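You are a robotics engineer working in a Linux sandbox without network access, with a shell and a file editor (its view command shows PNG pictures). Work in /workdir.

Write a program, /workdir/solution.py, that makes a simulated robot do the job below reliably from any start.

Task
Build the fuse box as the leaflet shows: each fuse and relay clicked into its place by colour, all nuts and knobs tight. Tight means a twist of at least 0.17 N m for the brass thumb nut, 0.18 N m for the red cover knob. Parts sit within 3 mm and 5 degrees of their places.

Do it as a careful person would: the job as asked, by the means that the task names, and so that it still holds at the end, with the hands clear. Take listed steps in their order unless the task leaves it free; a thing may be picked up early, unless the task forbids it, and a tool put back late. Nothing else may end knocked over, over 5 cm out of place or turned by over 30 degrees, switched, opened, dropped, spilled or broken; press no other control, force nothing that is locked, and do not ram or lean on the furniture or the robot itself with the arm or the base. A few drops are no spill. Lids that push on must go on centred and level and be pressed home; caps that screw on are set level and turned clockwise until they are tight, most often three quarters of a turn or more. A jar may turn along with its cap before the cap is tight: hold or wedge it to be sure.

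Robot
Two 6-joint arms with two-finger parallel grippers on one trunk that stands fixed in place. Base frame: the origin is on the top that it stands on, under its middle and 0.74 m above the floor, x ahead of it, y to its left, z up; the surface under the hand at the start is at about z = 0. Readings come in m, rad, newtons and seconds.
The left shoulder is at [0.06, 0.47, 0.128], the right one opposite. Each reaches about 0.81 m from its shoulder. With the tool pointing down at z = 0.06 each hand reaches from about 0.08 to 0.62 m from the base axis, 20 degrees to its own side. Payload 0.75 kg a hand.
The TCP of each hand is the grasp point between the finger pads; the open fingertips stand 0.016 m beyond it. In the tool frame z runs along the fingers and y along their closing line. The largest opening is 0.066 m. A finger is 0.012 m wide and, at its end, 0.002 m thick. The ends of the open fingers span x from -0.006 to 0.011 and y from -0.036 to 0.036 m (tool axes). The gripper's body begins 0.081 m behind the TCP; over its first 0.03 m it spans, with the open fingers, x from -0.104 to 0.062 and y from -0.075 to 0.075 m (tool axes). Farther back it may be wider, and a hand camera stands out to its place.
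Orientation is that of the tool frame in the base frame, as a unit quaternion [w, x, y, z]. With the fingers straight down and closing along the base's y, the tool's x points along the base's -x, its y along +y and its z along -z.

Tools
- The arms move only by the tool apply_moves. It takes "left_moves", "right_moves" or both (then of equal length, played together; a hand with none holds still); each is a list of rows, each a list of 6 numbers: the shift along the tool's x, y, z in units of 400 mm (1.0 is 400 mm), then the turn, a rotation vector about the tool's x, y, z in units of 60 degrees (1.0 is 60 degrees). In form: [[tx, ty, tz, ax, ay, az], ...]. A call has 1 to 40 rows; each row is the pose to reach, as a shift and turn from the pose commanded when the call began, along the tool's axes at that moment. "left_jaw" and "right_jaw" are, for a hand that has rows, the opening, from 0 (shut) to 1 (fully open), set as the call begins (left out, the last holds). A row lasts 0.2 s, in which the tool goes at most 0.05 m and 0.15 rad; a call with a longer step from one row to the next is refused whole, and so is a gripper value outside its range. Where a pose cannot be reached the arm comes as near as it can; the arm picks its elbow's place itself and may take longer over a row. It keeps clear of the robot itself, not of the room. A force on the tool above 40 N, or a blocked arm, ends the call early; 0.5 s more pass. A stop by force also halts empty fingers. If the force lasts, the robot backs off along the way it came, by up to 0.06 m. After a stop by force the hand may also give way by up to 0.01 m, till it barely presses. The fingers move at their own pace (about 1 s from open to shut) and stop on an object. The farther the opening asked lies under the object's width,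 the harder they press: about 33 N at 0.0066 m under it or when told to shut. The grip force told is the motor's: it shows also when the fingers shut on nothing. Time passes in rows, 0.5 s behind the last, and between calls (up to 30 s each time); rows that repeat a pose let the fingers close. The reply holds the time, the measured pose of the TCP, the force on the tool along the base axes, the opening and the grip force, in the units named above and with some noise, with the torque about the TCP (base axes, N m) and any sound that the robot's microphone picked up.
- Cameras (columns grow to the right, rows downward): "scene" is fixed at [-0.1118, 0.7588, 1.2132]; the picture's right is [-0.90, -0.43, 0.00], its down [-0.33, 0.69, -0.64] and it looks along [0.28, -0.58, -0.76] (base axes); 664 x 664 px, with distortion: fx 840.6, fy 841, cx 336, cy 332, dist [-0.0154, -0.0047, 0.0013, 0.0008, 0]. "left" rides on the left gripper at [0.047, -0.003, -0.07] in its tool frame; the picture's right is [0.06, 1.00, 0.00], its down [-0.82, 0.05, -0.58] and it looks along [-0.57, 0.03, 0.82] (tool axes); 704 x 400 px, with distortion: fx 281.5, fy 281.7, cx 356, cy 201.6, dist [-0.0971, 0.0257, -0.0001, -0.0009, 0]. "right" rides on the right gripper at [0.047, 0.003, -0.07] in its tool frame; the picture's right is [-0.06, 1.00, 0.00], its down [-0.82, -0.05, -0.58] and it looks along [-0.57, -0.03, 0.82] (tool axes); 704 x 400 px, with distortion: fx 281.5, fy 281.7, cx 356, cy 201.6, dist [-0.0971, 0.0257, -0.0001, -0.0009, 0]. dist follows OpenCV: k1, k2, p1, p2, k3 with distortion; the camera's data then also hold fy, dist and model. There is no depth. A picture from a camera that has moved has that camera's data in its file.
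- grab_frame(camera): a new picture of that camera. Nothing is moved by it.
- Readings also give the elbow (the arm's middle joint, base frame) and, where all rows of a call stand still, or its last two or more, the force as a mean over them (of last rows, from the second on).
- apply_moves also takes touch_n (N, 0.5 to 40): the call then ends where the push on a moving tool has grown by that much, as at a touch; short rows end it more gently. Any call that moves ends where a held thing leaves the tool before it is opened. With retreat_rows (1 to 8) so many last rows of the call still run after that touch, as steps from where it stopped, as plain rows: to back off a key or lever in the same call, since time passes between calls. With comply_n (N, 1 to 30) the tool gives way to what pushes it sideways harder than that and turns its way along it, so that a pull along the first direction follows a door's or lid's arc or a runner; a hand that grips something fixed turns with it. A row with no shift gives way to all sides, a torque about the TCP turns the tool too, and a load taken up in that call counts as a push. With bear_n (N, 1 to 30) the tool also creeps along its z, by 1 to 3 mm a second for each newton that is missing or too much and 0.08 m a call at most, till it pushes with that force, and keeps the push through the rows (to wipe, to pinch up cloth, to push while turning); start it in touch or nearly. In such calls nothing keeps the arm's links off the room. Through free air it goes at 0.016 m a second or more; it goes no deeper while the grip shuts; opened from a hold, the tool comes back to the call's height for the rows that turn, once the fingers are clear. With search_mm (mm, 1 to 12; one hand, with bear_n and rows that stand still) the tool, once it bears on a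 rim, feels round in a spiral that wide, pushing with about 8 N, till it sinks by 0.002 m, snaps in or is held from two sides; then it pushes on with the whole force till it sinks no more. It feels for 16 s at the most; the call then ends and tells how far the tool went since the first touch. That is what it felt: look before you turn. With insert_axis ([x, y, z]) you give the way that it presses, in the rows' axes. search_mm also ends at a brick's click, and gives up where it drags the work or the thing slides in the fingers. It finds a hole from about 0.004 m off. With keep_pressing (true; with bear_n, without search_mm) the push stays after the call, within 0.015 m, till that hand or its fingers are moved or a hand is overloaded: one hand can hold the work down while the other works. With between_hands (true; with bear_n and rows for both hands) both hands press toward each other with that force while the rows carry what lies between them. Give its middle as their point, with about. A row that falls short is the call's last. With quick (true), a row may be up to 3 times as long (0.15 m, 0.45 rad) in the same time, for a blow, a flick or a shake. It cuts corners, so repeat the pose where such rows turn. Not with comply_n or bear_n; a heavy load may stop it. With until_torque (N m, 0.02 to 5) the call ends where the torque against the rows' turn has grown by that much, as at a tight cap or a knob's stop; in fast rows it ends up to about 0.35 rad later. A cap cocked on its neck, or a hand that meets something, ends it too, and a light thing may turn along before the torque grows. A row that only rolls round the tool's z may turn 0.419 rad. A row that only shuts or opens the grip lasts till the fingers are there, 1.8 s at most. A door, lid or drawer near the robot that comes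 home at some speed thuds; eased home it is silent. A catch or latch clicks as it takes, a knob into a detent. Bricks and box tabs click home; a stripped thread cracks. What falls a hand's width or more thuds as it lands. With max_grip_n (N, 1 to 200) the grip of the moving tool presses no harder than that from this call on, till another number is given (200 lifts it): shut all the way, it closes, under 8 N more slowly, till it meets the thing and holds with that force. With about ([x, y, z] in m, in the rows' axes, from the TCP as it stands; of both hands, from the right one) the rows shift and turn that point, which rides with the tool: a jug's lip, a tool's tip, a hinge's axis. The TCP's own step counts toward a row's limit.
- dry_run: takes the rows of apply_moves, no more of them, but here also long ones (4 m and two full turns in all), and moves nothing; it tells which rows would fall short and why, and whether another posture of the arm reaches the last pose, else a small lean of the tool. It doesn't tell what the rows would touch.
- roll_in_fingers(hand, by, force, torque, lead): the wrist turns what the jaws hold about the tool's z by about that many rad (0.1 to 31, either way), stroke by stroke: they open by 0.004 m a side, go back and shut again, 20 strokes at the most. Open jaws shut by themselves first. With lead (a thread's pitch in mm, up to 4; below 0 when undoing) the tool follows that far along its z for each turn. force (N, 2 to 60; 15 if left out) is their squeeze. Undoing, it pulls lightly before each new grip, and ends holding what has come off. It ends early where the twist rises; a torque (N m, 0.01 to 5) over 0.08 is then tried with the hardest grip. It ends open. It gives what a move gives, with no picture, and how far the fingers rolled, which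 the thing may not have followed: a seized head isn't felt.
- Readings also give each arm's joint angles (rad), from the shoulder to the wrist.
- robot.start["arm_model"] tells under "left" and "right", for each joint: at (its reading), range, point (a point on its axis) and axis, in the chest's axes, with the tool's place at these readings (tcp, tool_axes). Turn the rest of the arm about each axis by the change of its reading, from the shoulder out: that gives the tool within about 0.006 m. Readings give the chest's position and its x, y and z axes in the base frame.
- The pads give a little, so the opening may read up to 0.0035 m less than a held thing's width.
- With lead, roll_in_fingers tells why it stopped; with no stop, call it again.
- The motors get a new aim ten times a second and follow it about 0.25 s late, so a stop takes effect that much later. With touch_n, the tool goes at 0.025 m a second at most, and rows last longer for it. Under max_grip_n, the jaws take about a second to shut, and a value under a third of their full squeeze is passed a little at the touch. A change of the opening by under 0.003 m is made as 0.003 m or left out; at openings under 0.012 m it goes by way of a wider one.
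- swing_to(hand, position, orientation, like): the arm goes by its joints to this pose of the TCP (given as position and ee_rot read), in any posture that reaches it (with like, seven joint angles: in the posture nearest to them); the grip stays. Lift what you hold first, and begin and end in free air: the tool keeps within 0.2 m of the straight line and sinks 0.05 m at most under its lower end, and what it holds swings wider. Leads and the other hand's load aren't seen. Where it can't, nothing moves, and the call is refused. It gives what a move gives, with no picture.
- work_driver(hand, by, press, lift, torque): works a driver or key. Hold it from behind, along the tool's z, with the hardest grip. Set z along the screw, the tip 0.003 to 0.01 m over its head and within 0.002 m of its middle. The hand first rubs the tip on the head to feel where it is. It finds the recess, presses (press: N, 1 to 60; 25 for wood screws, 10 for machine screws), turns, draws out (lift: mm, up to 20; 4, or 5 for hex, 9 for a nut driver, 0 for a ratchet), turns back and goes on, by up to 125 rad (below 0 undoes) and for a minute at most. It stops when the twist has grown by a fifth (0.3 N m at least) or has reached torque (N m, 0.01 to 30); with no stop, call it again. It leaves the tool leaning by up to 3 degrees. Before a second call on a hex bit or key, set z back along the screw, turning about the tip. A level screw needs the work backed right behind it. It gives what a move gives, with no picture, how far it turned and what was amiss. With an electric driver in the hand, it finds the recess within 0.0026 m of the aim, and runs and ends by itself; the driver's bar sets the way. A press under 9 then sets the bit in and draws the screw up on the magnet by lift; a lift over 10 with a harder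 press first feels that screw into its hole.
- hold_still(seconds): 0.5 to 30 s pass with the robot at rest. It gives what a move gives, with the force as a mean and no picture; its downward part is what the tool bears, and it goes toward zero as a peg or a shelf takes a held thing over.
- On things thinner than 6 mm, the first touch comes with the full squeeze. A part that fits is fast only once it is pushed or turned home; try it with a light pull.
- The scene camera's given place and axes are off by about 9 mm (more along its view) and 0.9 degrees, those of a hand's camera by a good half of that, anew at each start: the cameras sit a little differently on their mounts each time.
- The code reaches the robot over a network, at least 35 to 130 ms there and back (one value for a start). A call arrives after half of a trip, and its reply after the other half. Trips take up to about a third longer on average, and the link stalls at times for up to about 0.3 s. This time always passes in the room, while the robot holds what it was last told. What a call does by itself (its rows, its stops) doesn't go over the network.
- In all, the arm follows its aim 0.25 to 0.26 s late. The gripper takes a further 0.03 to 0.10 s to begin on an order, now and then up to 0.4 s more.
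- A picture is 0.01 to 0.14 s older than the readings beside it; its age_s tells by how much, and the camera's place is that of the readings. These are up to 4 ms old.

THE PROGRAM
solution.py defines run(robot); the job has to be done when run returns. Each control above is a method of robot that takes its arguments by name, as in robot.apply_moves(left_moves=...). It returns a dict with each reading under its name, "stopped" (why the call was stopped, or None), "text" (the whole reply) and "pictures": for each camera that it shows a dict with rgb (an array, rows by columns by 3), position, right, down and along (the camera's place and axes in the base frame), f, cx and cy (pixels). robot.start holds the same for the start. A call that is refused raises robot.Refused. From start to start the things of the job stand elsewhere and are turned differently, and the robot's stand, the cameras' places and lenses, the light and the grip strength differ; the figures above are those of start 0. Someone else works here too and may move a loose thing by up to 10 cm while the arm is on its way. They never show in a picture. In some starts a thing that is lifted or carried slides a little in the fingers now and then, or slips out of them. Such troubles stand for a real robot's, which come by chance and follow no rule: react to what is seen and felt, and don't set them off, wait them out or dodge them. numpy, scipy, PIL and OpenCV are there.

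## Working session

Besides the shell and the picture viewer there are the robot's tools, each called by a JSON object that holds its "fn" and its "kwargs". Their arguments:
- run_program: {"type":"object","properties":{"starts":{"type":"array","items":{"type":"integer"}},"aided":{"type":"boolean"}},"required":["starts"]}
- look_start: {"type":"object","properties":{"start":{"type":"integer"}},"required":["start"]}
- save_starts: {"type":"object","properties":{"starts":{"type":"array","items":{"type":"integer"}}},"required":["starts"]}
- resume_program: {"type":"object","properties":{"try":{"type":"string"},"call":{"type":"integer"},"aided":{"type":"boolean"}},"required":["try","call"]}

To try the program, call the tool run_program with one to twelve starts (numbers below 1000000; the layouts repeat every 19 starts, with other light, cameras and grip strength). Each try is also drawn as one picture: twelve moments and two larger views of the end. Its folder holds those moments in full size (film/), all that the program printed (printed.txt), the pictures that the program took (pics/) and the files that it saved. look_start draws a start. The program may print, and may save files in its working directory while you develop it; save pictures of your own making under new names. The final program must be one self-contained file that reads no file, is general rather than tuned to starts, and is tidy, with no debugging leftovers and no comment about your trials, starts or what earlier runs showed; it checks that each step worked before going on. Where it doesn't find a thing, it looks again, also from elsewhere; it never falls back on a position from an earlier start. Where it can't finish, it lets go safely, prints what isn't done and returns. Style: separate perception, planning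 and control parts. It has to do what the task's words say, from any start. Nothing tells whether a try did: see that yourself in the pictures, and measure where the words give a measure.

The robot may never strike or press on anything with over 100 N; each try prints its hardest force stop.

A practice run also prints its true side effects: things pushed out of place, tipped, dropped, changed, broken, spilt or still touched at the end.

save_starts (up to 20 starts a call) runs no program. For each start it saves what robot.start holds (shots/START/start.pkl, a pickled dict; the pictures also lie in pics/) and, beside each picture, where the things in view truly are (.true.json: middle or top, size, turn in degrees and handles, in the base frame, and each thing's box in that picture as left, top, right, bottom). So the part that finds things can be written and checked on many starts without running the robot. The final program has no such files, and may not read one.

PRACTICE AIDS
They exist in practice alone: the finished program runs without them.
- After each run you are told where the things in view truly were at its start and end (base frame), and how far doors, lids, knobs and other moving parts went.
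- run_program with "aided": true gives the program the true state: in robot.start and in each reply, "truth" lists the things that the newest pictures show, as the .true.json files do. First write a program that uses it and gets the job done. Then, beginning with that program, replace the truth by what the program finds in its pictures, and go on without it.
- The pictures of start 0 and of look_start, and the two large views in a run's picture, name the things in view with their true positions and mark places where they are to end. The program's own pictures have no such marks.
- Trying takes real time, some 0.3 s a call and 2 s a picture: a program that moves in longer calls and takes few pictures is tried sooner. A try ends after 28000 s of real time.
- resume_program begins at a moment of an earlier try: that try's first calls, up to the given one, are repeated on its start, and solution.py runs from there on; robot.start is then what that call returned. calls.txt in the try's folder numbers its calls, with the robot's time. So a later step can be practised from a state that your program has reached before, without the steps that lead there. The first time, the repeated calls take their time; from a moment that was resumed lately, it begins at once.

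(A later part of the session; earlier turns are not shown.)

```bash
cd /workdir; wc -l src/*.py; ls runs | tail -12
```

```text
   170 src/a_geometry.py
   159 src/b_kit.py
   358 src/c_vision.py
   373 src/d_models.py
   152 src/e_arm.py
   201 src/f_control.py
   360 src/g_planning.py
   113 src/g_zhands.py
   272 src/h_survey.py
   294 src/i_job.py
  2452 total
017_start80
017_start83
017_start86
017_start89
018_start78
018_start79
018_start81
018_start82
018_start84
018_start85
018_start87
018_start88
```

```bash
cd /workdir; cat src/e_arm.py src/f_control.py
```

```text
# ======================================================================================
# The arm's model
# ======================================================================================


class Chain:
    """An arm's kinematics, and how its true pose departs from what the motors read."""

    ERROR_SPREAD = np.r_[[0.05] * 6, [0.02] * 4, 0.3 * MM, 0.15 * MM, 0.4 * MM, [0.004] * 3]
    LAG_SPREAD = np.array([1.5, 5, 2, 2, 2, 2]) / 1000
    STIFFNESS = np.array([100, 300, 350, 60, 100, 10])  # N m / rad

    def __init__(self, description, chest):
        self.used = [index for index, axis in enumerate(description["axis"]) if np.any(axis)]
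        self.rest = np.array(description["at"])[self.used]
        self.limits = np.array(description["range"])[self.used]
        self.pivots = carry(chest, np.array(description["point"])[self.used])
        self.axes = unit(np.array(description["axis"])[self.used] @ chest[:3, :3].T)
        tool_axes = Rotation.from_matrix(np.transpose(description["tool_axes"])).as_matrix()
        self.tool = chest @ frame(description["tcp"], tool_axes)
        self.shoulder = self.pivots[1]
        self.sense = np.sign(self.axes[0, 2])  # the left arm's turning joints count backwards
        self.errors = np.zeros(len(self.ERROR_SPREAD))  # joint zeros, flex, tool
        self.extra_lag = np.zeros((2, 6))  # sag and friction, as learnt from small moves

    def forward(self, joints):
        """The tool's pose as it would be read, and its Jacobian."""
        pose, axes, pivots = np.eye(4), [], []
        for axis, pivot, angle in zip(self.axes, self.pivots, joints - self.rest):
            axes.append(pose[:3, :3] @ axis)
            pivots.append(pose[:3, :3] @ pivot + pose[:3, 3])
            rotation = cv2.Rodrigues(axis * angle)[0]
            pose = pose @ frame(pivot - rotation @ pivot, rotation)
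        pose = pose @ self.tool
        return pose, np.hstack([np.cross(axes, origin(pose) - pivots), axes]).T

    def truly(self, joints, errors=None):
        """The tool's true pose, and its Jacobian."""
        errors = self.errors if errors is None else errors
        levers = self.forward(joints)[1][2]
        pose, jacobian = self.forward(joints + errors[:6] + np.r_[0, errors[6:10], 0] * levers)
        return pose @ twist(errors[10:]), jacobian

    def refined(self, joints, read_pose):
        """The coarse joint readings, sharpened by the reading of the tool's pose."""
        pose, jacobian = self.forward(joints)
        weights = np.repeat([5.0, 0.8], 3)
        rows = np.vstack([jacobian * weights[:, None], np.eye(6)])
        misses = np.r_[gap(pose, read_pose) * weights, np.zeros(6)]
        return joints + np.linalg.lstsq(rows, misses, rcond=None)[0]

    def bearing(self, position):
        return np.arctan2(position[1] - self.shoulder[1], position[0] - self.shoulder[0])

    def wound_heading(self, hand):
        """The hand's heading, counted without passing the wrist's end stop."""
        bearing = self.bearing(origin(hand))
        return bearing + wrapped(heading_of(hand) - bearing)

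    def swivel(self, start, goal):
        return self.wound_heading(goal) - self.wound_heading(start)

    def between(self, start, goal, share):
        """A pose on the straight way, turning the way round that the wrist can."""
        swivel = self.swivel(start, goal)
        pose = between(start, frame(origin(goal), (turn(Z, -swivel) @ goal)[:3, :3]), share)
        return frame(origin(pose), (turn(Z, swivel * share) @ pose)[:3, :3])

    def solve(self, goal, joints=None):
        """Joint readings that put the tool truly at the goal, or None."""
        if joints is None:
            bearing = self.bearing(origin(goal))
            roll = bearing - self.wound_heading(goal)
            joints = [self.sense * bearing, 0.1, 1.6, 0, 1.4, self.sense * roll]
        joints = np.array(joints, float)
        for _ in range(30):
            pose, jacobian = self.truly(joints)
            miss = gap(pose, goal)
            if abs(miss).max() < 2e-5:
                return joints
            step = np.linalg.solve(jacobian.T @ jacobian + 1e-6 * np.eye(6), jacobian.T @ miss)
            joints += step * min(1, 0.4 / abs(step).max())
        return None

    def ease(self, goal):
        """How far the joints stay from their ends and the elbow from straight; < 0 out of reach."""
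        joints = self.solve(goal)
        if joints is None:
            return -1.0
        room = np.minimum(joints - self.limits[:, 0], self.limits[:, 1] - joints)
        return float((room - [0.1, 0.1, 0.35, 0.1, 0.05, 0.1]).min())

    def lag(self, joints):
        """By how much each joint sags under the arm's weight, and trails from friction."""
        levers = -self.forward(joints)[1][2]
        upper, fore, hand = levers[1] - levers[2], levers[2] - levers[4], levers[4]
        sag = [0, 47 * upper + 36 * fore + 8 * hand - 1, 29 * fore + 7 * hand,
               51 * levers[3], 25 * hand, 0]
        friction = [2.5, 6 + 32 * max(upper, 0), 5.5, 3, 3.5, 2.6]
        return np.array([sag, friction]) / 1000 + self.extra_lag

    def learn(self, asked, made):
        """Adapts the lag to how far the joints went in free air."""
        short = np.clip(asked - made, -0.004, 0.004) * (asked != 0)
        self.extra_lag += 0.15 * np.array([-short, short * np.sign(asked)])
        self.extra_lag = np.clip(self.extra_lag, [[-1], [-0.4]] * self.LAG_SPREAD, self.LAG_SPREAD)

    def strain(self, joints, force):
        """How far beyond their readings the joints must aim for the tool to exert a force."""
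        return self.forward(joints)[1][:3].T @ force / self.STIFFNESS


@dataclass
class Sighting:
    """A level thing on the table, as a hand's camera saw it."""
    chain: Chain
    joints: np.ndarray
    thing: str
    in_tool: np.ndarray
    covariance: np.ndarray


def calibrate(sightings):
    """Sets the chains' errors so that all sightings agree; gives the things' poses."""
    chains = list(dict.fromkeys(sighting.chain for sighting in sightings))
    rough = {s.thing: s.chain.truly(s.joints)[0] @ s.in_tool for s in sightings}
    whiteners = [np.linalg.inv(np.linalg.cholesky(s.covariance)) for s in sightings]

    def unpack(values):
        errors, places = np.split(values, [len(chains) * len(Chain.ERROR_SPREAD)])
        return (dict(zip(chains, errors.reshape(len(chains), -1))),
                {thing: level(x, y, 0, yaw) for thing, (x, y, yaw) in zip(rough, places.reshape(-1, 3))})

    def misses(values):
        errors, poses = unpack(values)
        rows = [error / Chain.ERROR_SPREAD for error in errors.values()]
        for s, whitener in zip(sightings, whiteners):
            seen = s.chain.truly(s.joints, errors[s.chain])[0] @ s.in_tool
            rows.append(whitener @ untwist(inverse(seen) @ poses[s.thing]))
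        return np.concatenate(rows)

    start = np.concatenate([chain.errors for chain in chains]
                           + [[*origin(pose)[:2], yaw_of(pose)] for pose in rough.values()])
    result = least_squares(misses, start, x_scale="jac", max_nfev=4)
    result = least_squares(misses, result.x, x_scale="jac", loss="soft_l1", f_scale=2, max_nfev=4)
    errors, poses = unpack(result.x)
    for chain, error in errors.items():
        chain.errors = error
    calibrate.last = result.fun  #DEV
    return poses


# ======================================================================================
# Control
# ======================================================================================

ROW_UNITS = np.repeat([0.4, 60 * DEG], 3)
ROW_LIMITS = 0.049, 0.147
ROW_TIME = 0.2
ROWS_PER_CALL = 40
FULL_SQUEEZE, LIGHT_SQUEEZE = 200, 15  # N


class Setback(Exception):
    """A step did not go as planned."""


def reading_of(reply, side):
    w, x, y, z = reply[side + "_ee_rot"]
    return frame(reply[side + "_position"], Rotation.from_quat([x, y, z, w]).as_matrix())


def steps_for(start, goal, length, angle):
    difference = gap(start, goal)
    return max(np.linalg.norm(difference[:3]) / length, np.linalg.norm(difference[3:]) / angle)


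class Arm:
    """Moves one arm in true coordinates and takes pictures with its camera."""

    def __init__(self, robot, side):
        start = robot.start
        chest = frame(start["chest position"], np.transpose(start["chest axes"]))
        self.robot, self.side = robot, side
        self.chain = Chain(start["arm_model"][side], chest)
        self.clicks = 0
        self.read(start)
        self.commanded = self.reading
        self.mount = inverse(self.reading) @ View(start["pictures"][side]).pose

    def read(self, reply):
        self.reply = reply  #DEV
        self.reading = reading_of(reply, self.side)
        angles = np.array(reply[self.side + "_joint angles"])[self.chain.used]
        self.joints = self.chain.refined(angles, self.reading)
        self.opening = reply[self.side + "_width"]
        self.stopped = reply.get("stopped")
        self.clicks += any(sound in str(reply.get("heard")) for sound in ("snap", "click"))

    @property
    def pose(self):
        return self.chain.truly(self.joints)[0]

    @property
    def rolled(self):
        return self.chain.sense * self.joints[5]

    def look(self):
        view = View(self.robot.grab_frame(camera=self.side)["pictures"][self.side])
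        view.joints, view.opening = self.joints, self.opening
        self.orient(view)
        keep(self, view)  #DEV
        return view

    def orient(self, view):
        """Sets a picture's pose by the present calibration."""
        view.hand = self.chain.truly(view.joints)[0]
        view.pose = view.hand @ self.mount
        hide_fingers(view)

    def swing(self, joints):
        """Goes to these joint readings through free air; the commanded pose is known after it."""
        aim = self.chain.forward(joints - self.chain.lag(joints)[0])[0]
        x, y, z, w = Rotation.from_matrix(aim[:3, :3]).as_quat().tolist()
        posture = np.zeros(7)
        posture[self.chain.used] = joints
        self.read(self.robot.swing_to(hand=self.side, position=origin(aim).tolist(),
                                      orientation=[w, x, y, z], like=posture.tolist()))
        self.commanded = aim

    def play(self, rows, opening=None, **options):
        """One call with shifts and turns from the commanded pose."""
        options[self.side + "_moves"] = (np.array(rows) / ROW_UNITS).tolist()
        if opening is not None:
            options[self.side + "_jaw"] = float(np.clip(opening / WIDEST, 0, 1))
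        self.read(self.robot.apply_moves(**options))
        self.commanded = self.reading if self.stopped else self.commanded @ twist(rows[-1])

    def send(self, aims, opening=None):
        rows = [self.commanded]
        for aim in aims:
            start, count = rows[-1], int(steps_for(rows[-1], aim, *ROW_LIMITS)) + 1
            rows += [between(start, aim, (index + 1) / count) for index in range(count)]
        for first in range(1, len(rows), ROWS_PER_CALL):
            self.play([untwist(inverse(self.commanded) @ row)
                       for row in rows[first:first + ROWS_PER_CALL]], opening)
            if self.stopped:
                raise Setback(self.stopped)

    def track(self, goals, speed):
        """Joint readings along straight lines through the goals, easing off at the end."""
        poses = [self.pose]
        for goal in goals:
            start = poses[-1]
            count = int(max(steps_for(start, goal, speed * ROW_TIME, 0.13),
                            abs(self.chain.swivel(start, goal)) / 0.13) + 0.999)
            poses += [self.chain.between(start, goal, (index + 1) / count) for index in range(count)]
        poses = poses[:-1] or poses
        poses += [between(poses[-1], goals[-1], share) for share in (0.6, 0.9, 1)]
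        path = [self.joints]
        for pose in poses[1:]:
            path.append(self.chain.solve(pose, path[-1]))
            if path[-1] is None:
                raise Setback("it is out of the arm's reach")
        return path

    def move(self, *goals, speed=0.18, opening=None, push=0.0):
        """Follows straight lines, aiming ahead of sag and friction; ends pushing down so hard."""
        path, aims, sense = self.track(goals, speed), [], np.zeros(6)
        for index, joints in enumerate(path[1:]):
            sag, friction = self.chain.lag(joints)
            sense = np.clip(sense + (joints - path[index]) / 0.0008, -1, 1)
            aims.append(joints - sag + friction * sense)
        if push:
            strain = self.chain.strain(joints, -push * Z)
            strain += friction * np.clip(strain / 0.002, -1, 1)
            aims += [joints - sag + strain * share for share in (0.5, 0.7, 0.85, 1, 1)]
        else:
            aims += [aims[-1], aims[-1], joints - sag]
        self.send([self.chain.forward(aim)[0] for aim in aims], opening)
        moved(self, path, sense, goals[-1], push)  #DEV

    def nudge(self, change):
        """Turns some joints a little while friction holds the others."""
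        sag, friction = self.chain.lag(self.joints)
        before = self.joints  #DEV
        rest = self.joints + change - sag
        aims = [rest + friction * np.sign(change)] * 3 + [rest]
        self.send([self.chain.forward(aim)[0] for aim in aims])
        nudged(self, before, change)  #DEV

    def slopes(self, point):
        """How a point that rides with the tool moves and swivels with each joint."""
        pose, jacobian = self.chain.truly(self.joints)
        return np.vstack([jacobian[:3] + np.cross(jacobian[3:].T, pose[:3, :3] @ point).T, jacobian[5]])

    def settle(self, goal, point, within, height_within=0.8 * MM):
        """Brings a point that rides with the tool exactly to where it is at the goal."""
        if steps_for(self.pose, goal, 5 * MM, 1.3 * DEG) > 1:
            self.move(goal, speed=0.05)
        for _ in range(8):
            miss = np.r_[carry(goal, point) - carry(self.pose, point), gap(self.pose, goal)[5]]
            slopes = self.slopes(point)
            used = [0 if abs(unit(slopes[:3, 0]) @ miss[:3]) > 1.3 * MM else 3, 1, 4, 5]
            wanted = np.linalg.solve(slopes[:, used], miss)
            levers = np.r_[np.linalg.norm(slopes[:3, used[:3]], axis=0), 0.07]
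            needed = abs(wanted) * levers > [within, height_within, within, within]
            if not needed.any():
                break
            change, before = np.zeros(6), self.joints
            change[used] = wanted * needed
            self.nudge(change)
            self.chain.learn(change, self.joints - before)
        note('    settled', _, (carry(self.pose, point) - carry(goal, point)) * 1000, self.chain.extra_lag.ravel() * 1000)  #DEV

    def lower(self, point, by):
        """Lowers a riding point by the shoulder alone; gives how far it sank."""
        before = carry(self.pose, point)[2]
        self.nudge(-np.eye(6)[1] * by / self.slopes(point)[2, 1])
        return before - carry(self.pose, point)[2]

    def dip(self, goal, point, below, within, above=3.5 * MM):
        """Lowers a riding point exactly through its place at the goal."""
        slope = self.slopes(point)[:3, 1]
        self.settle(frame(slope / slope[2] * above) @ goal, point, within, 0.4 * above)
        self.lower(point, (carry(self.pose, point) - carry(goal, point))[2] + below)

    def sink(self, point, height):
        """Lowers a riding point in gentle steps; tells whether it got down to the height."""
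        for _ in range(5):
            if carry(self.pose, point)[2] < height or self.lower(point, 3.5 * MM) < MM:
                break
        return carry(self.pose, point)[2] < height

    def roll(self, angle, speed, **options):
        """Turns the wrist alone; gives how far it went and whether a twist stopped it."""
        count, before = min(int(abs(angle) / speed / ROW_TIME) + 1, ROWS_PER_CALL), self.rolled
        self.play([np.eye(6)[5] * angle * (index + 1) / count for index in range(count)], **options)
        outcome = self.rolled - before, "torque" in str(self.stopped)
        if self.stopped:
            self.nudge(np.zeros(6))
        return outcome

    def open_to(self, opening):
        self.send([self.commanded] * 2, opening)

    def shut(self, squeeze=FULL_SQUEEZE):
        self.play(np.zeros((2, 6)), 0, max_grip_n=squeeze)

    def holds(self, kind):
        return abs(self.opening + MM - kind.size[:2]).min() < 3.5 * MM
```

```bash
cd /workdir; cat src/g_planning.py src/g_zhands.py
```

```text
# ======================================================================================
# Planning
# ======================================================================================

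LEANS = -np.arange(0, 41, 4) * DEG
STEEPEST = 52 * DEG  # lean of a hand that lays a part down
PROPPED = 11 * DEG  # slant of a fuse that leans against the rack
WELL_BENT = 0.95  # rad; a straighter elbow makes the arm less exact


@dataclass(eq=False)
class Part:
    kind: Kind
    pose: np.ndarray  # where it last lay
    seat: np.ndarray = None  # its pose in the box's frame, once it is there
    astray: bool = False  # it has to be searched for
    missed: bool = False  # the fingers have just shut beside it
    drawn: bool = False  # it has just been drawn out of a corner
    fast: bool = False  # it has clicked in or is tight


@dataclass
class Bench:
    """What is known of the work place."""
    fixtures: dict = field(default_factory=dict)
    parts: list = field(default_factory=list)

    @property
    def box(self):
        return self.fixtures["box"]

    def pose_of(self, part):
        return part.pose if part.seat is None else self.box @ part.seat

    def loose(self, kind):
        return [part for part in self.parts if part.kind is kind and part.seat is None]

    def floor_at(self, point):
        """The height of the table or of the large thing under a point."""
        bodies = [FIXTURES[name][0].moved(levelled(pose, 0)) for name, pose in self.fixtures.items()]
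        bodies += [Solid(levelled(cover.pose, 0), LID_SIZE) for cover in self.loose(COVER)]
        return max((body.size[2] for body in bodies if body.distance([np.r_[point[:2], MM]]) < 0),
                   default=0.0)

    def solids(self, without=None):
        fixed = [solid.moved(pose) for name, pose in self.fixtures.items() for solid in FIXTURES[name]]
        return TRUNK + PEDESTALS + fixed + [solid for part in self.parts if part is not without
                                            for solid in solids_of(part.kind, self.pose_of(part))]


def plausibility(kind, pose, solids):
    """1 for a part that rests flat on something; less if it leans, floats or is sunk in."""
    gaps = [min(points[:, 2].min(), clearance(points, solids))
            for points in map(Solid.points, solids_of(kind, pose))]
    slant = abs(wrapped(tilt_of(pose), np.pi / 2)) if kind.round else np.arccos(abs(pose[2, :3]).max())
    return ((1 - 0.6 * ramp(max(min(gaps), -gaps[0]), 2.5 * MM, 12 * MM))
            * (1 - 0.25 * ramp(-min(gaps), 3 * MM, 6 * MM)) * (1 - 0.15 * ramp(slant, 2 * DEG, 6 * DEG)))


def reaches(arm, hand, ease=0.0):
    clear = clearance(carry(hand, gripper_points(WIDEST)), TRUNK + [LEAFLET_ZONE]) > 10 * MM
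    return clear and arm.chain.ease(hand) > ease


def skyline(points, solids, margin):
    """The height of whatever stands under each point or within a margin of it."""
    tops = np.zeros(len(points))
    for solid in solids:
        heights = solid.points()[:, 2]
        near = solid.distance(points * [1, 1, 0] + heights.mean() * Z) < margin
        tops[near] = np.maximum(tops[near], heights.max())
    return tops


def route(arm, goal, load, solids, margin=10 * MM):
    """Waypoints up, across and down that keep the points riding with the tool clear."""
    shares = np.linspace(0, 1, 2 * int(steps_for(arm.pose, goal, 0.032, 0.12)) + 3)
    straight = [arm.chain.between(arm.pose, goal, share) for share in shares]
    for bulge in np.arange(0, 0.11, 0.015):
        passed = [shift(x=bulge * min(1, 4 * share, 4 - 4 * share)) @ pose
                  for share, pose in zip(shares, straight)]
        sweep = np.vstack([carry(pose, load) for pose in passed])
        if clearance(sweep + 0.3 * Z, [POLE]) > margin:
            break
    tops = skyline(sweep, [solid for solid in solids if solid is not POLE], margin)
    if apart(arm.pose, goal) > 0.08:
        tops = np.maximum(tops, COVER.height)
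    rises = (tops + margin - sweep[:, 2]).reshape(len(passed), -1).max(1)
    lowest = np.array([pose[2, 3] for pose in passed])
    heights = np.maximum(lowest, maximum_filter1d(lowest + rises, 5))
    heights = np.minimum(np.maximum.accumulate(heights), np.maximum.accumulate(heights[::-1])[::-1])
    waypoints = []
    for pose, rise in list(zip(passed, heights - lowest))[::2]:
        while rise > 0 and arm.chain.ease(shift(z=rise) @ pose) < -0.1:
            rise = max(0, rise - 5 * MM)
        waypoints.append(shift(z=rise) @ pose)
    return waypoints + [goal]


def viewpoint(arm, point, heading, distance, lean=0.0):
    """A pose within reach from which the camera sees the point between the fingertips."""
    sight = origin(arm.mount) + unit(FINGERTIP - origin(arm.mount)) * distance
    outwards = wrapped(arm.chain.bearing(point) - heading)
    options = (0, 0), (0, 10), (0, 20), (0.25, 0), (0.5, 20), (1, 20), (1, 35), (1, 50)
    for swivel, (share, raised) in product((0, 1, -1, 2, -2), options):
        hand = hand_pose((0, 0, 0), heading + swivel + share * outwards, lean - raised * DEG)
        hand = frame(point - carry(hand, sight)) @ hand
        if reaches(arm, hand):
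            return hand
    raise Setback("it is too far away to be seen")


def tip_for(kind):
    return ROLL_TIP if kind.shape == "nut" else FINGERTIP


def grip_on(kind, pose, heading, lean=0.0):
    """The hand's pose with its fingertips on a part."""
    hand = hand_pose((0, 0, 0), heading, lean)
    if not kind.round:
        hand = frame(axes=(pose @ inverse(levelled(pose)) @ hand)[:3, :3])
    tips = carry(pose, (kind.height - kind.grip_depth) * Z)
    low_corner = min(-lean / (12 * DEG), 1) * 3 * MM * X * (kind is WASHER)
    return frame(tips - carry(hand, tip_for(kind) + low_corner)) @ hand


def grips_on(arm, kind, pose, heading, lean, ease=0.0):
    """The grips from which the arm can lift a part; only a round one may change its heading much."""
    headings = heading + np.arange(0, 360, 15) * DEG if kind.round else [yaw_of(alike(pose, heading))]
    lift = shift(z=POST_SIZE[2] + 15 * MM - pose[2, 3])
    grips = (grip_on(kind, pose, way, lean) for way in headings)
    return (grip for grip in grips if reaches(arm, grip, ease) and reaches(arm, lift @ grip))


def bend_to_take(arm, part, heading, lean=0.0):
    """How far the elbow is bent when the arm takes a part so; 0 if it cannot."""
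    grip = next(grips_on(arm, part.kind, part.pose, heading, lean, 0.05), None)
    return 0.0 if grip is None else arm.chain.solve(grip)[2]


def easiest_take(arms, part):
    """Arm, heading and lean for taking a part wherever it lies, as upright as can be."""
    arms = sorted(arms, key=lambda arm: np.linalg.norm(origin(part.pose) - arm.chain.shoulder))
    swivels = [0] if part.kind.round else [0, np.pi]
    for least, lean, arm, swivel in product((WELL_BENT, 0), LEANS, arms, swivels):
        heading = arm.chain.bearing(origin(part.pose)) + swivel
        if bend_to_take(arm, part, heading, lean) > least:
            return arm, heading, lean
    raise Setback(f"the {part.kind.name} is out of reach")


def room_for(grip, opening, solids):
    return clearance(carry(shift(z=2 * MM) @ grip, gripper_points(opening)), solids)


def roomiest_grip(arm, part, heading, lean, solids):
    """The grip on a part that leaves the fingers most room, and the opening to come with."""
    choices = []
    for grip, play in product(grips_on(arm, part.kind, part.pose, heading, lean), mm(10, 7, 4.5)):
        opening = part.kind.size[1] + play
        room = min(room_for(grip, opening, solids), 2 * MM) + play / 5
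        choices.append((room / MM - 0.3 * abs(wrapped(heading_of(grip) - heading)), grip, opening))
    if not choices:
        raise Setback(f"the {part.kind.name} is out of reach")
    return max(choices, key=lambda choice: choice[0])[1:]


@dataclass
class Way:
    """Which arm mounts a part, how it leans, and the part's pose in the box's frame."""
    arm: Arm
    lean: float
    seat: np.ndarray
    direct: bool  # the arm can take the part so from where it lies


def best_way(arms, step, part, box):
    """The way with least lean and stretch, and without a change of hands if it can be."""
    choices = []
    handy = step.kind.shape not in ("block", "cover")  # it is easily passed on by way of the table
    for arm, (rank, facing) in product(arms, enumerate(step.facings)):
        seat = level(*step.seat, facing * DEG)
        heading, mounted = yaw_of(box @ seat), Part(step.kind, box @ seat)
        stretch = np.linalg.norm(origin(mounted.pose) - arm.chain.shoulder)
        wound = abs(wrapped(heading - arm.chain.bearing(origin(mounted.pose))))
        for lean in LEANS[:1] if step.kind.round else LEANS:
            grip = grip_on(step.kind, mounted.pose, heading, lean)
            mounting = reaches(arm, grip, 0.05) and bend_to_take(arm, mounted, heading, lean)
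            if not mounting:
                continue
            taking = bend_to_take(arm, part, heading, lean)
            direct = taking > (WELL_BENT if handy else 0)
            straightness = max(0, WELL_BENT - min(mounting, taking if direct else mounting))
            cost = (10 * (stretch - lean + straightness) + 0.2 * rank + (wound > 2.4)
                    + (0 if direct else 1 if handy else 100))
            choices.append((cost, Way(arm, lean, seat, direct)))
            if direct and not straightness:
                break
    if not choices:
        raise Setback("neither arm reaches its place")
    return min(choices, key=lambda choice: choice[0])[1]


def stands(part):
    """Whether a part is upright enough to be taken and mounted as it is."""
    return part.kind is COVER or is_upright(part.pose, (6 if part.kind.round else 20) * DEG)


def righting(kind, slant):
    """For a part held at a slant: the quarter turns from upright at which it can be laid, and the lean."""
    for quarters in range(3):
        lean = slant - np.sign(slant) * quarters * np.pi / 2
        slack = 25 * DEG if quarters or kind.shape != "block" else PROPPED * (kind in FUSES.values())
        if abs(lean) - slack < STEEPEST:
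            return quarters, lean, np.sign(lean) * max(min(abs(lean), 15 * DEG), abs(lean) - slack)


def side_grips(part):
    """Grips across a part that lies any way up, each with the part's width there."""
    kind, pose = part.kind, part.pose
    if not kind.round:
        ways = [(side * pose[:3, axis], kind.size[axis]) for axis in (1, 0) for side in (1, -1)]
    else:
        across = unit(np.cross(Z, pose[:3, 2] + 1e-6))
        ways = [(turn(pose[:3, 2], angle * DEG)[:3, :3] @ across, kind.size[1]) for angle in range(0, 360, 30)]
    floor = solids_of(kind, pose)[0].points()[:, 2].min()
    for (way, width), lean, depth in product(ways, np.arange(-40, 41, 10) * DEG, mm(6, 2.5)):
        if abs(way[2]) < 0.72:
            down = unit(way * way[2] - Z)
            hand = frame(axes=np.column_stack([np.cross(way, down), way, down])) @ turn(Y, lean)
            pinch = carry(pose, max(kind.height - depth, kind.height / 2) * Z)
            hand = frame(pinch - carry(hand, FINGERTIP - 4 * MM * Z)) @ hand
            yield shift(z=max(0, floor + MM - carry(hand, FINGER_END)[:, 2].min())) @ hand, width


def righting_grip(arms, part, solids):
    """Arm, grip and opening for taking a fallen part so that it can be laid down more upright."""
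    choices = []
    solids = solids + solids_of(part.kind, part.pose)[1:]
    for (grip, width), play in product(side_grips(part), mm(10, 5)):
        points = carry(shift(z=MM) @ grip, gripper_points(width + play))
        room = min(clearance(points, solids), points[30:, 2].min() - 4 * MM, 2 * MM) + play / 5
        quarters, _, lean = righting(part.kind, np.arccos(np.clip(-grip[:3, 2] @ part.pose[:3, 2], -1, 1)))
        cost = 4 * quarters + lean ** 2 + tilt_of(grip) ** 2 + (width != part.kind.size[1]) - room / MM
        choices.append((cost, grip, width + play))
    for _, grip, opening in sorted(choices, key=lambda choice: choice[0]):
        for arm in sorted(arms, key=lambda arm: np.linalg.norm(origin(grip) - arm.chain.shoulder)):
            if works_at(arm, grip):
                return arm, grip, opening
    raise Setback(f"the {part.kind.name} is out of reach")


def works_at(arm, hand):
    return (reaches(arm, hand, 0.05) and reaches(arm, shift(z=0.09 - hand[2, 3]) @ hand)
            and arm.chain.solve(hand)[2] > 0.7 * WELL_BENT)


def way_out(arm, part, solids):
    """The hand's first and last pose for drawing a part by its top to where it has more room."""
    body = solids_of(part.kind, part.pose)[0].points()
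    top = np.r_[body.mean(0)[:2], body[:, 2].max()]
    points = points_of(part.kind, part.pose) * [1, 1, 0] + (body[:, 2].min() + 4 * MM) * Z
    walls = [solid for solid in solids if solid.points()[:, 2].max() > points[0, 2]]
    way = max(0.02 * spokes(16), key=lambda way: sum(clearance(points + share * way, walls) for share in (0.3, 1)))
    hands = [hand_pose((0, 0, 0), heading) for heading in np.arange(0, 360, 30) * DEG]
    hands = [frame(top - carry(hand, FINGERTIP)) @ hand for hand in hands]
    hand = max(hands, key=lambda hand: min(room_for(shift(z=5 * MM) @ hand, 8 * MM, solids), 0.02) + works_at(arm, hand))
    return hand, frame(way) @ hand


def free_spots(arms, solids):
    """Spots on the bare table; first those with most room that suit all these arms."""
    spots = np.array(list(product(np.arange(0.1, 0.41, 0.01), np.arange(-0.64, 0.4, 0.01), [0.003])))
    room = np.min([solid.distance(spots) - min(solid.size[2], 0.1) * 0.7 for solid in solids], 0)
    stretch = np.max([abs(np.linalg.norm((spots - arm.chain.shoulder)[:, :2], axis=1) - 0.35) for arm in arms], 0)
    costs = 0.3 * stretch - np.minimum(room, 0.05) + (stretch > 0.22) + (room < 10 * MM)
    while costs.min() < 0.5:
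        spot = spots[costs.argmin()]
        costs[np.linalg.norm(spots - spot, axis=1) < 0.025] = 1
        yield spot * [1, 1, 0]


def props(rack):
    """Poses of a fuse that stands on its blades and leans against a wall of the rack."""
    for quarter in range(4):
        depth, length = np.roll(RACK_SIZE[:2], quarter) / 2
        for along in np.arange(-length + 0.02, length - 0.015, 0.025):
            foot = rack @ turn(Z, quarter * np.pi / 2) @ shift(depth + 5.5 * MM, along)
            for flip in (0, np.pi):
                yield foot @ turn(Y, -PROPPED) @ shift(z=BLADES) @ turn(Z, flip), 10 * MM * foot[:3, 0]


def lowered(hand, kind, hold, spot):
    """The hand's pose, shifted so that its part is at a spot and just down on the table."""
    lowest = min(points_of(kind, hand @ hold)[:, 2].min(), carry(hand, FINGER_END)[:, 2].min())
    return frame(spot - np.r_[carry(hand @ hold, kind.middle)[:2], lowest]) @ hand


def resting_place(arm, arms, kind, hold, bench, solids):
    """The hand's pose for laying its part down as upright as can be, and the side to come from."""
    body = gripper_points(arm.opening + 9 * MM)

    def suits(hand):
        points = carry(hand, body)
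        return (clearance(points, solids) > MM and clearance(points[body[:, 2] < -0.02], solids) > 7 * MM
                and works_at(arm, hand))

    slant = wrapped(-np.pi - np.arctan2(hold[0, 2], hold[2, 2]))
    quarters, exact, lean = righting(kind, slant)
    if not quarters and kind in FUSES.values():
        options = [(pose @ inverse(hold), aside) for pose, aside in props(bench.fixtures["rack"])
                   if clearance(points_of(kind, frame(aside) @ pose), solids) > 4 * MM]
        for hand, aside in sorted(options, key=lambda option: round(tilt_of(option[0]), 1)):
            if suits(hand) and suits(frame(aside) @ hand):
                return hand, aside
    takers = arms if kind.shape != "block" and not quarters and abs(lean) < 25 * DEG else [arm]
    for spot in free_spots(takers, solids):
        for heading in sorted(np.arange(-150, 181, 30) * DEG, key=abs):
            hand = lowered(hand_pose(spot, heading, lean), kind, hold, spot)
            laid = Part(kind, lowered(hand_pose(spot, heading, exact), kind, hold, spot) @ hold)
            if not suits(hand):
                continue
            if not quarters and all(bend_to_take(taker, laid, heading) for taker in takers):
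                return hand, np.zeros(3)
            if quarters and -righting_grip(takers, laid, solids)[1][:3, 2] @ laid.pose[:3, 2] > 0.45 - (quarters - 1) * 1.4:
                return hand, np.zeros(3)
    raise Setback("there is no room to lay it down")


def next_probe(misses):
    """Where a hole most likely is, from the aim, when it was not at these offsets."""
    spots = np.array(list(product(*[np.arange(-12, 13) * 0.2 * MM] * 2, [0.0])))
    odds = np.exp(-np.linalg.norm(spots * [1, 1.3, 1], axis=1) / (0.7 * MM))
    for miss in misses:
        odds *= 1 - 0.9 * np.exp(-(np.linalg.norm((spots - miss)[:, :2], axis=1) / (0.8 * MM)) ** 4)
    return spots[odds.argmax()]


def hang_ups(step):
    """Poses, from its seat, of a part that is caught on the tip of a stud or post."""
    poses = [shift(z=step.entry), shift(z=step.entry / 2)]
    if step.kind.span:
        holes = shift(z=LID_SIZE[2] if step.kind is COVER else STRAP_FOOT)
        poses += [poses[1] @ holes @ turn(Y, side * step.entry / 2 / step.kind.span) @ inverse(holes)
                  for side in (-1, 1)]
    return poses


def stroke_range(arm):
    """Between which angles the wrist can roll from where it is, clear of the trunk."""
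    points, ends = gripper_points(WIDEST), []
    for sense, limit in zip((-1, 1), arm.chain.limits[5]):
        by = 0.0
        while sense * (limit - arm.rolled - by) > 0.2 and clearance(
                carry(arm.pose @ turn(Z, by + 0.1 * sense), points), TRUNK) > 10 * MM:
            by += 0.1 * sense
        ends.append(by)
    return ends


# ======================================================================================
# The job: handling
# ======================================================================================


def pinched(kind, in_tool):
    """The pose in the tool's frame that a part takes between the shut fingers."""
    pitch = np.arctan2(in_tool[0, 2], in_tool[2, 2])
    crosswise = not kind.round and abs(in_tool[1, 0]) > 0.7
    return frame(origin(in_tool) * [1, 0, 1]) @ turn(Y, pitch) @ turn(Z, crosswise * np.pi / 2)


class Hands:
    """The two arms, of which one at a time works in the middle, and the part that it holds."""

    def __init__(self, robot, bench):
        self.arms = self.left, self.right = Arm(robot, "left"), Arm(robot, "right")
        self.bench, self.working = bench, None
        self.part = self.hold = None  # the held part and its pose in the tool's frame

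    def home(self, arm):
        return hand_pose(arm.chain.shoulder * [1, 0.94, 0] + [0.31, 0, 0.2], 0, 0.35)

    def begin(self):
        for arm in sorted(self.arms, key=lambda arm: abs(arm.reading[1, 3])):
            arm.swing(arm.chain.solve(shift(z=0.03) @ self.home(arm)))

    def park(self):
        if self.working:
            self.travel(self.working, self.home(self.working))
            self.working = None

    def travel(self, arm, goal, opening=WIDEST):
        """Takes a hand to the goal above everything on the way; an empty one opens so far."""
        if self.working is not arm:
            self.park()
        self.working = arm
        if self.part:
            opening = None
            load = np.vstack([gripper_points(arm.opening), points_of(self.part.kind, self.hold)])
        else:
            load = gripper_points(max(opening, arm.opening))
        arm.move(*route(arm, goal, load, self.bench.solids(self.part)), opening=opening)

    @property
    def held_pose(self):
        return self.working.pose @ self.hold

    def hand_for(self, pose):
        """The hand's pose that puts the held part there."""
        return pose @ inverse(self.hold)

    def correct_depth(self, rise):
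        """Takes the held part to be so much higher, on the camera's same line of sight."""
        sight = origin(self.hold) - origin(self.working.mount)
        self.hold = frame(sight * rise / (self.working.pose[2, :3] @ sight)) @ self.hold

    def grasp(self, arm, part, grip, opening):
        kind = part.kind
        self.travel(arm, shift(z=kind.grip_depth + 12 * MM) @ grip, opening)
        arm.dip(grip, tip_for(kind), 2 * MM if kind is WASHER else 0, within=0.8 * MM)
        lying = part.pose
        if kind is WASHER and lying[2, 3] < self.bench.floor_at(origin(lying)) + 3 * MM:
            arm.sink(FINGERTIP, lying[2, 3] - 8 * MM)
            arm.move(shift(z=arm.pose[2, 3] - grip[2, 3] - MM) @ grip, push=3)
            lying = levelled(lying, carry(arm.pose, FINGERTIP)[2])
        arm.shut(LIGHT_SQUEEZE if kind is WASHER else FULL_SQUEEZE)
        note('  grasp', kind.name, 'tips', (carry(arm.pose, tip_for(kind)) - carry(grip, tip_for(kind))) * 1000, 'w', arm.opening, arm.reply[arm.side + '_grip_force'])  #DEV
        part.missed, part.drawn = not arm.holds(kind), False
        if part.missed:
            arm.open_to(opening)
            part.astray = True
            raise Setback(f"the fingers missed the {kind.name}")
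        self.part, self.hold = part, pinched(kind, inverse(arm.pose) @ lying)
        arm.move(shift(z=18 * MM) @ arm.pose, speed=0.04)

    def draw_along(self, arm, part, start, end):
        """Slides a part with the fingertips pressing lightly on it."""
        part.astray = part.drawn = True
        self.travel(arm, shift(z=15 * MM) @ start, 12 * MM if part.kind.round else 5 * MM)
        arm.dip(start, FINGERTIP, 2 * MM, within=MM)
        arm.move(shift(z=arm.pose[2, 3] - end[2, 3] - 2.5 * MM) @ end, speed=0.02)

    def set_down(self, hand, aside=(0, 0, 0)):
        """Lays the held part on the table, coming from above and from aside."""
        arm, part = self.working, self.part
        self.travel(arm, frame(aside + 15 * MM * Z) @ hand)
        arm.move(hand, speed=0.04)
        note('  laid', part.kind.name, P6(self.held_pose), 'lean', round(lean_of(hand) / DEG), arm.reply[arm.side + '_contact_force'])  #DEV
        self.let_go()
        part.pose = levelled(part.pose, 0)
        self.withdraw()

    def let_go(self, seat=None):
        part, self.part = self.part, None
        part.pose, part.seat = self.held_pose, seat
        self.working.open_to(self.working.opening + 9 * MM)

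    def withdraw(self):
        """Lifts the hand straight up over everything."""
        arm = self.working
        rise = max(POST_SIZE[2] + 8 * MM - carry(arm.pose, FINGERTIP)[2], 0)
        arm.move(shift(z=rise + 5 * MM) @ arm.pose, speed=0.1)
        with suppress(arm.robot.Refused):
            arm.swing(arm.joints)

    def notice_loss(self):
        if self.part and not self.working.holds(self.part.kind):
            share = min(1.0, 0.04 / (apart(self.held_pose, self.part.pose) + MM))
            self.part.pose, self.part.astray = levelled(between(self.held_pose, self.part.pose, share), 0), True
            self.part = None
```

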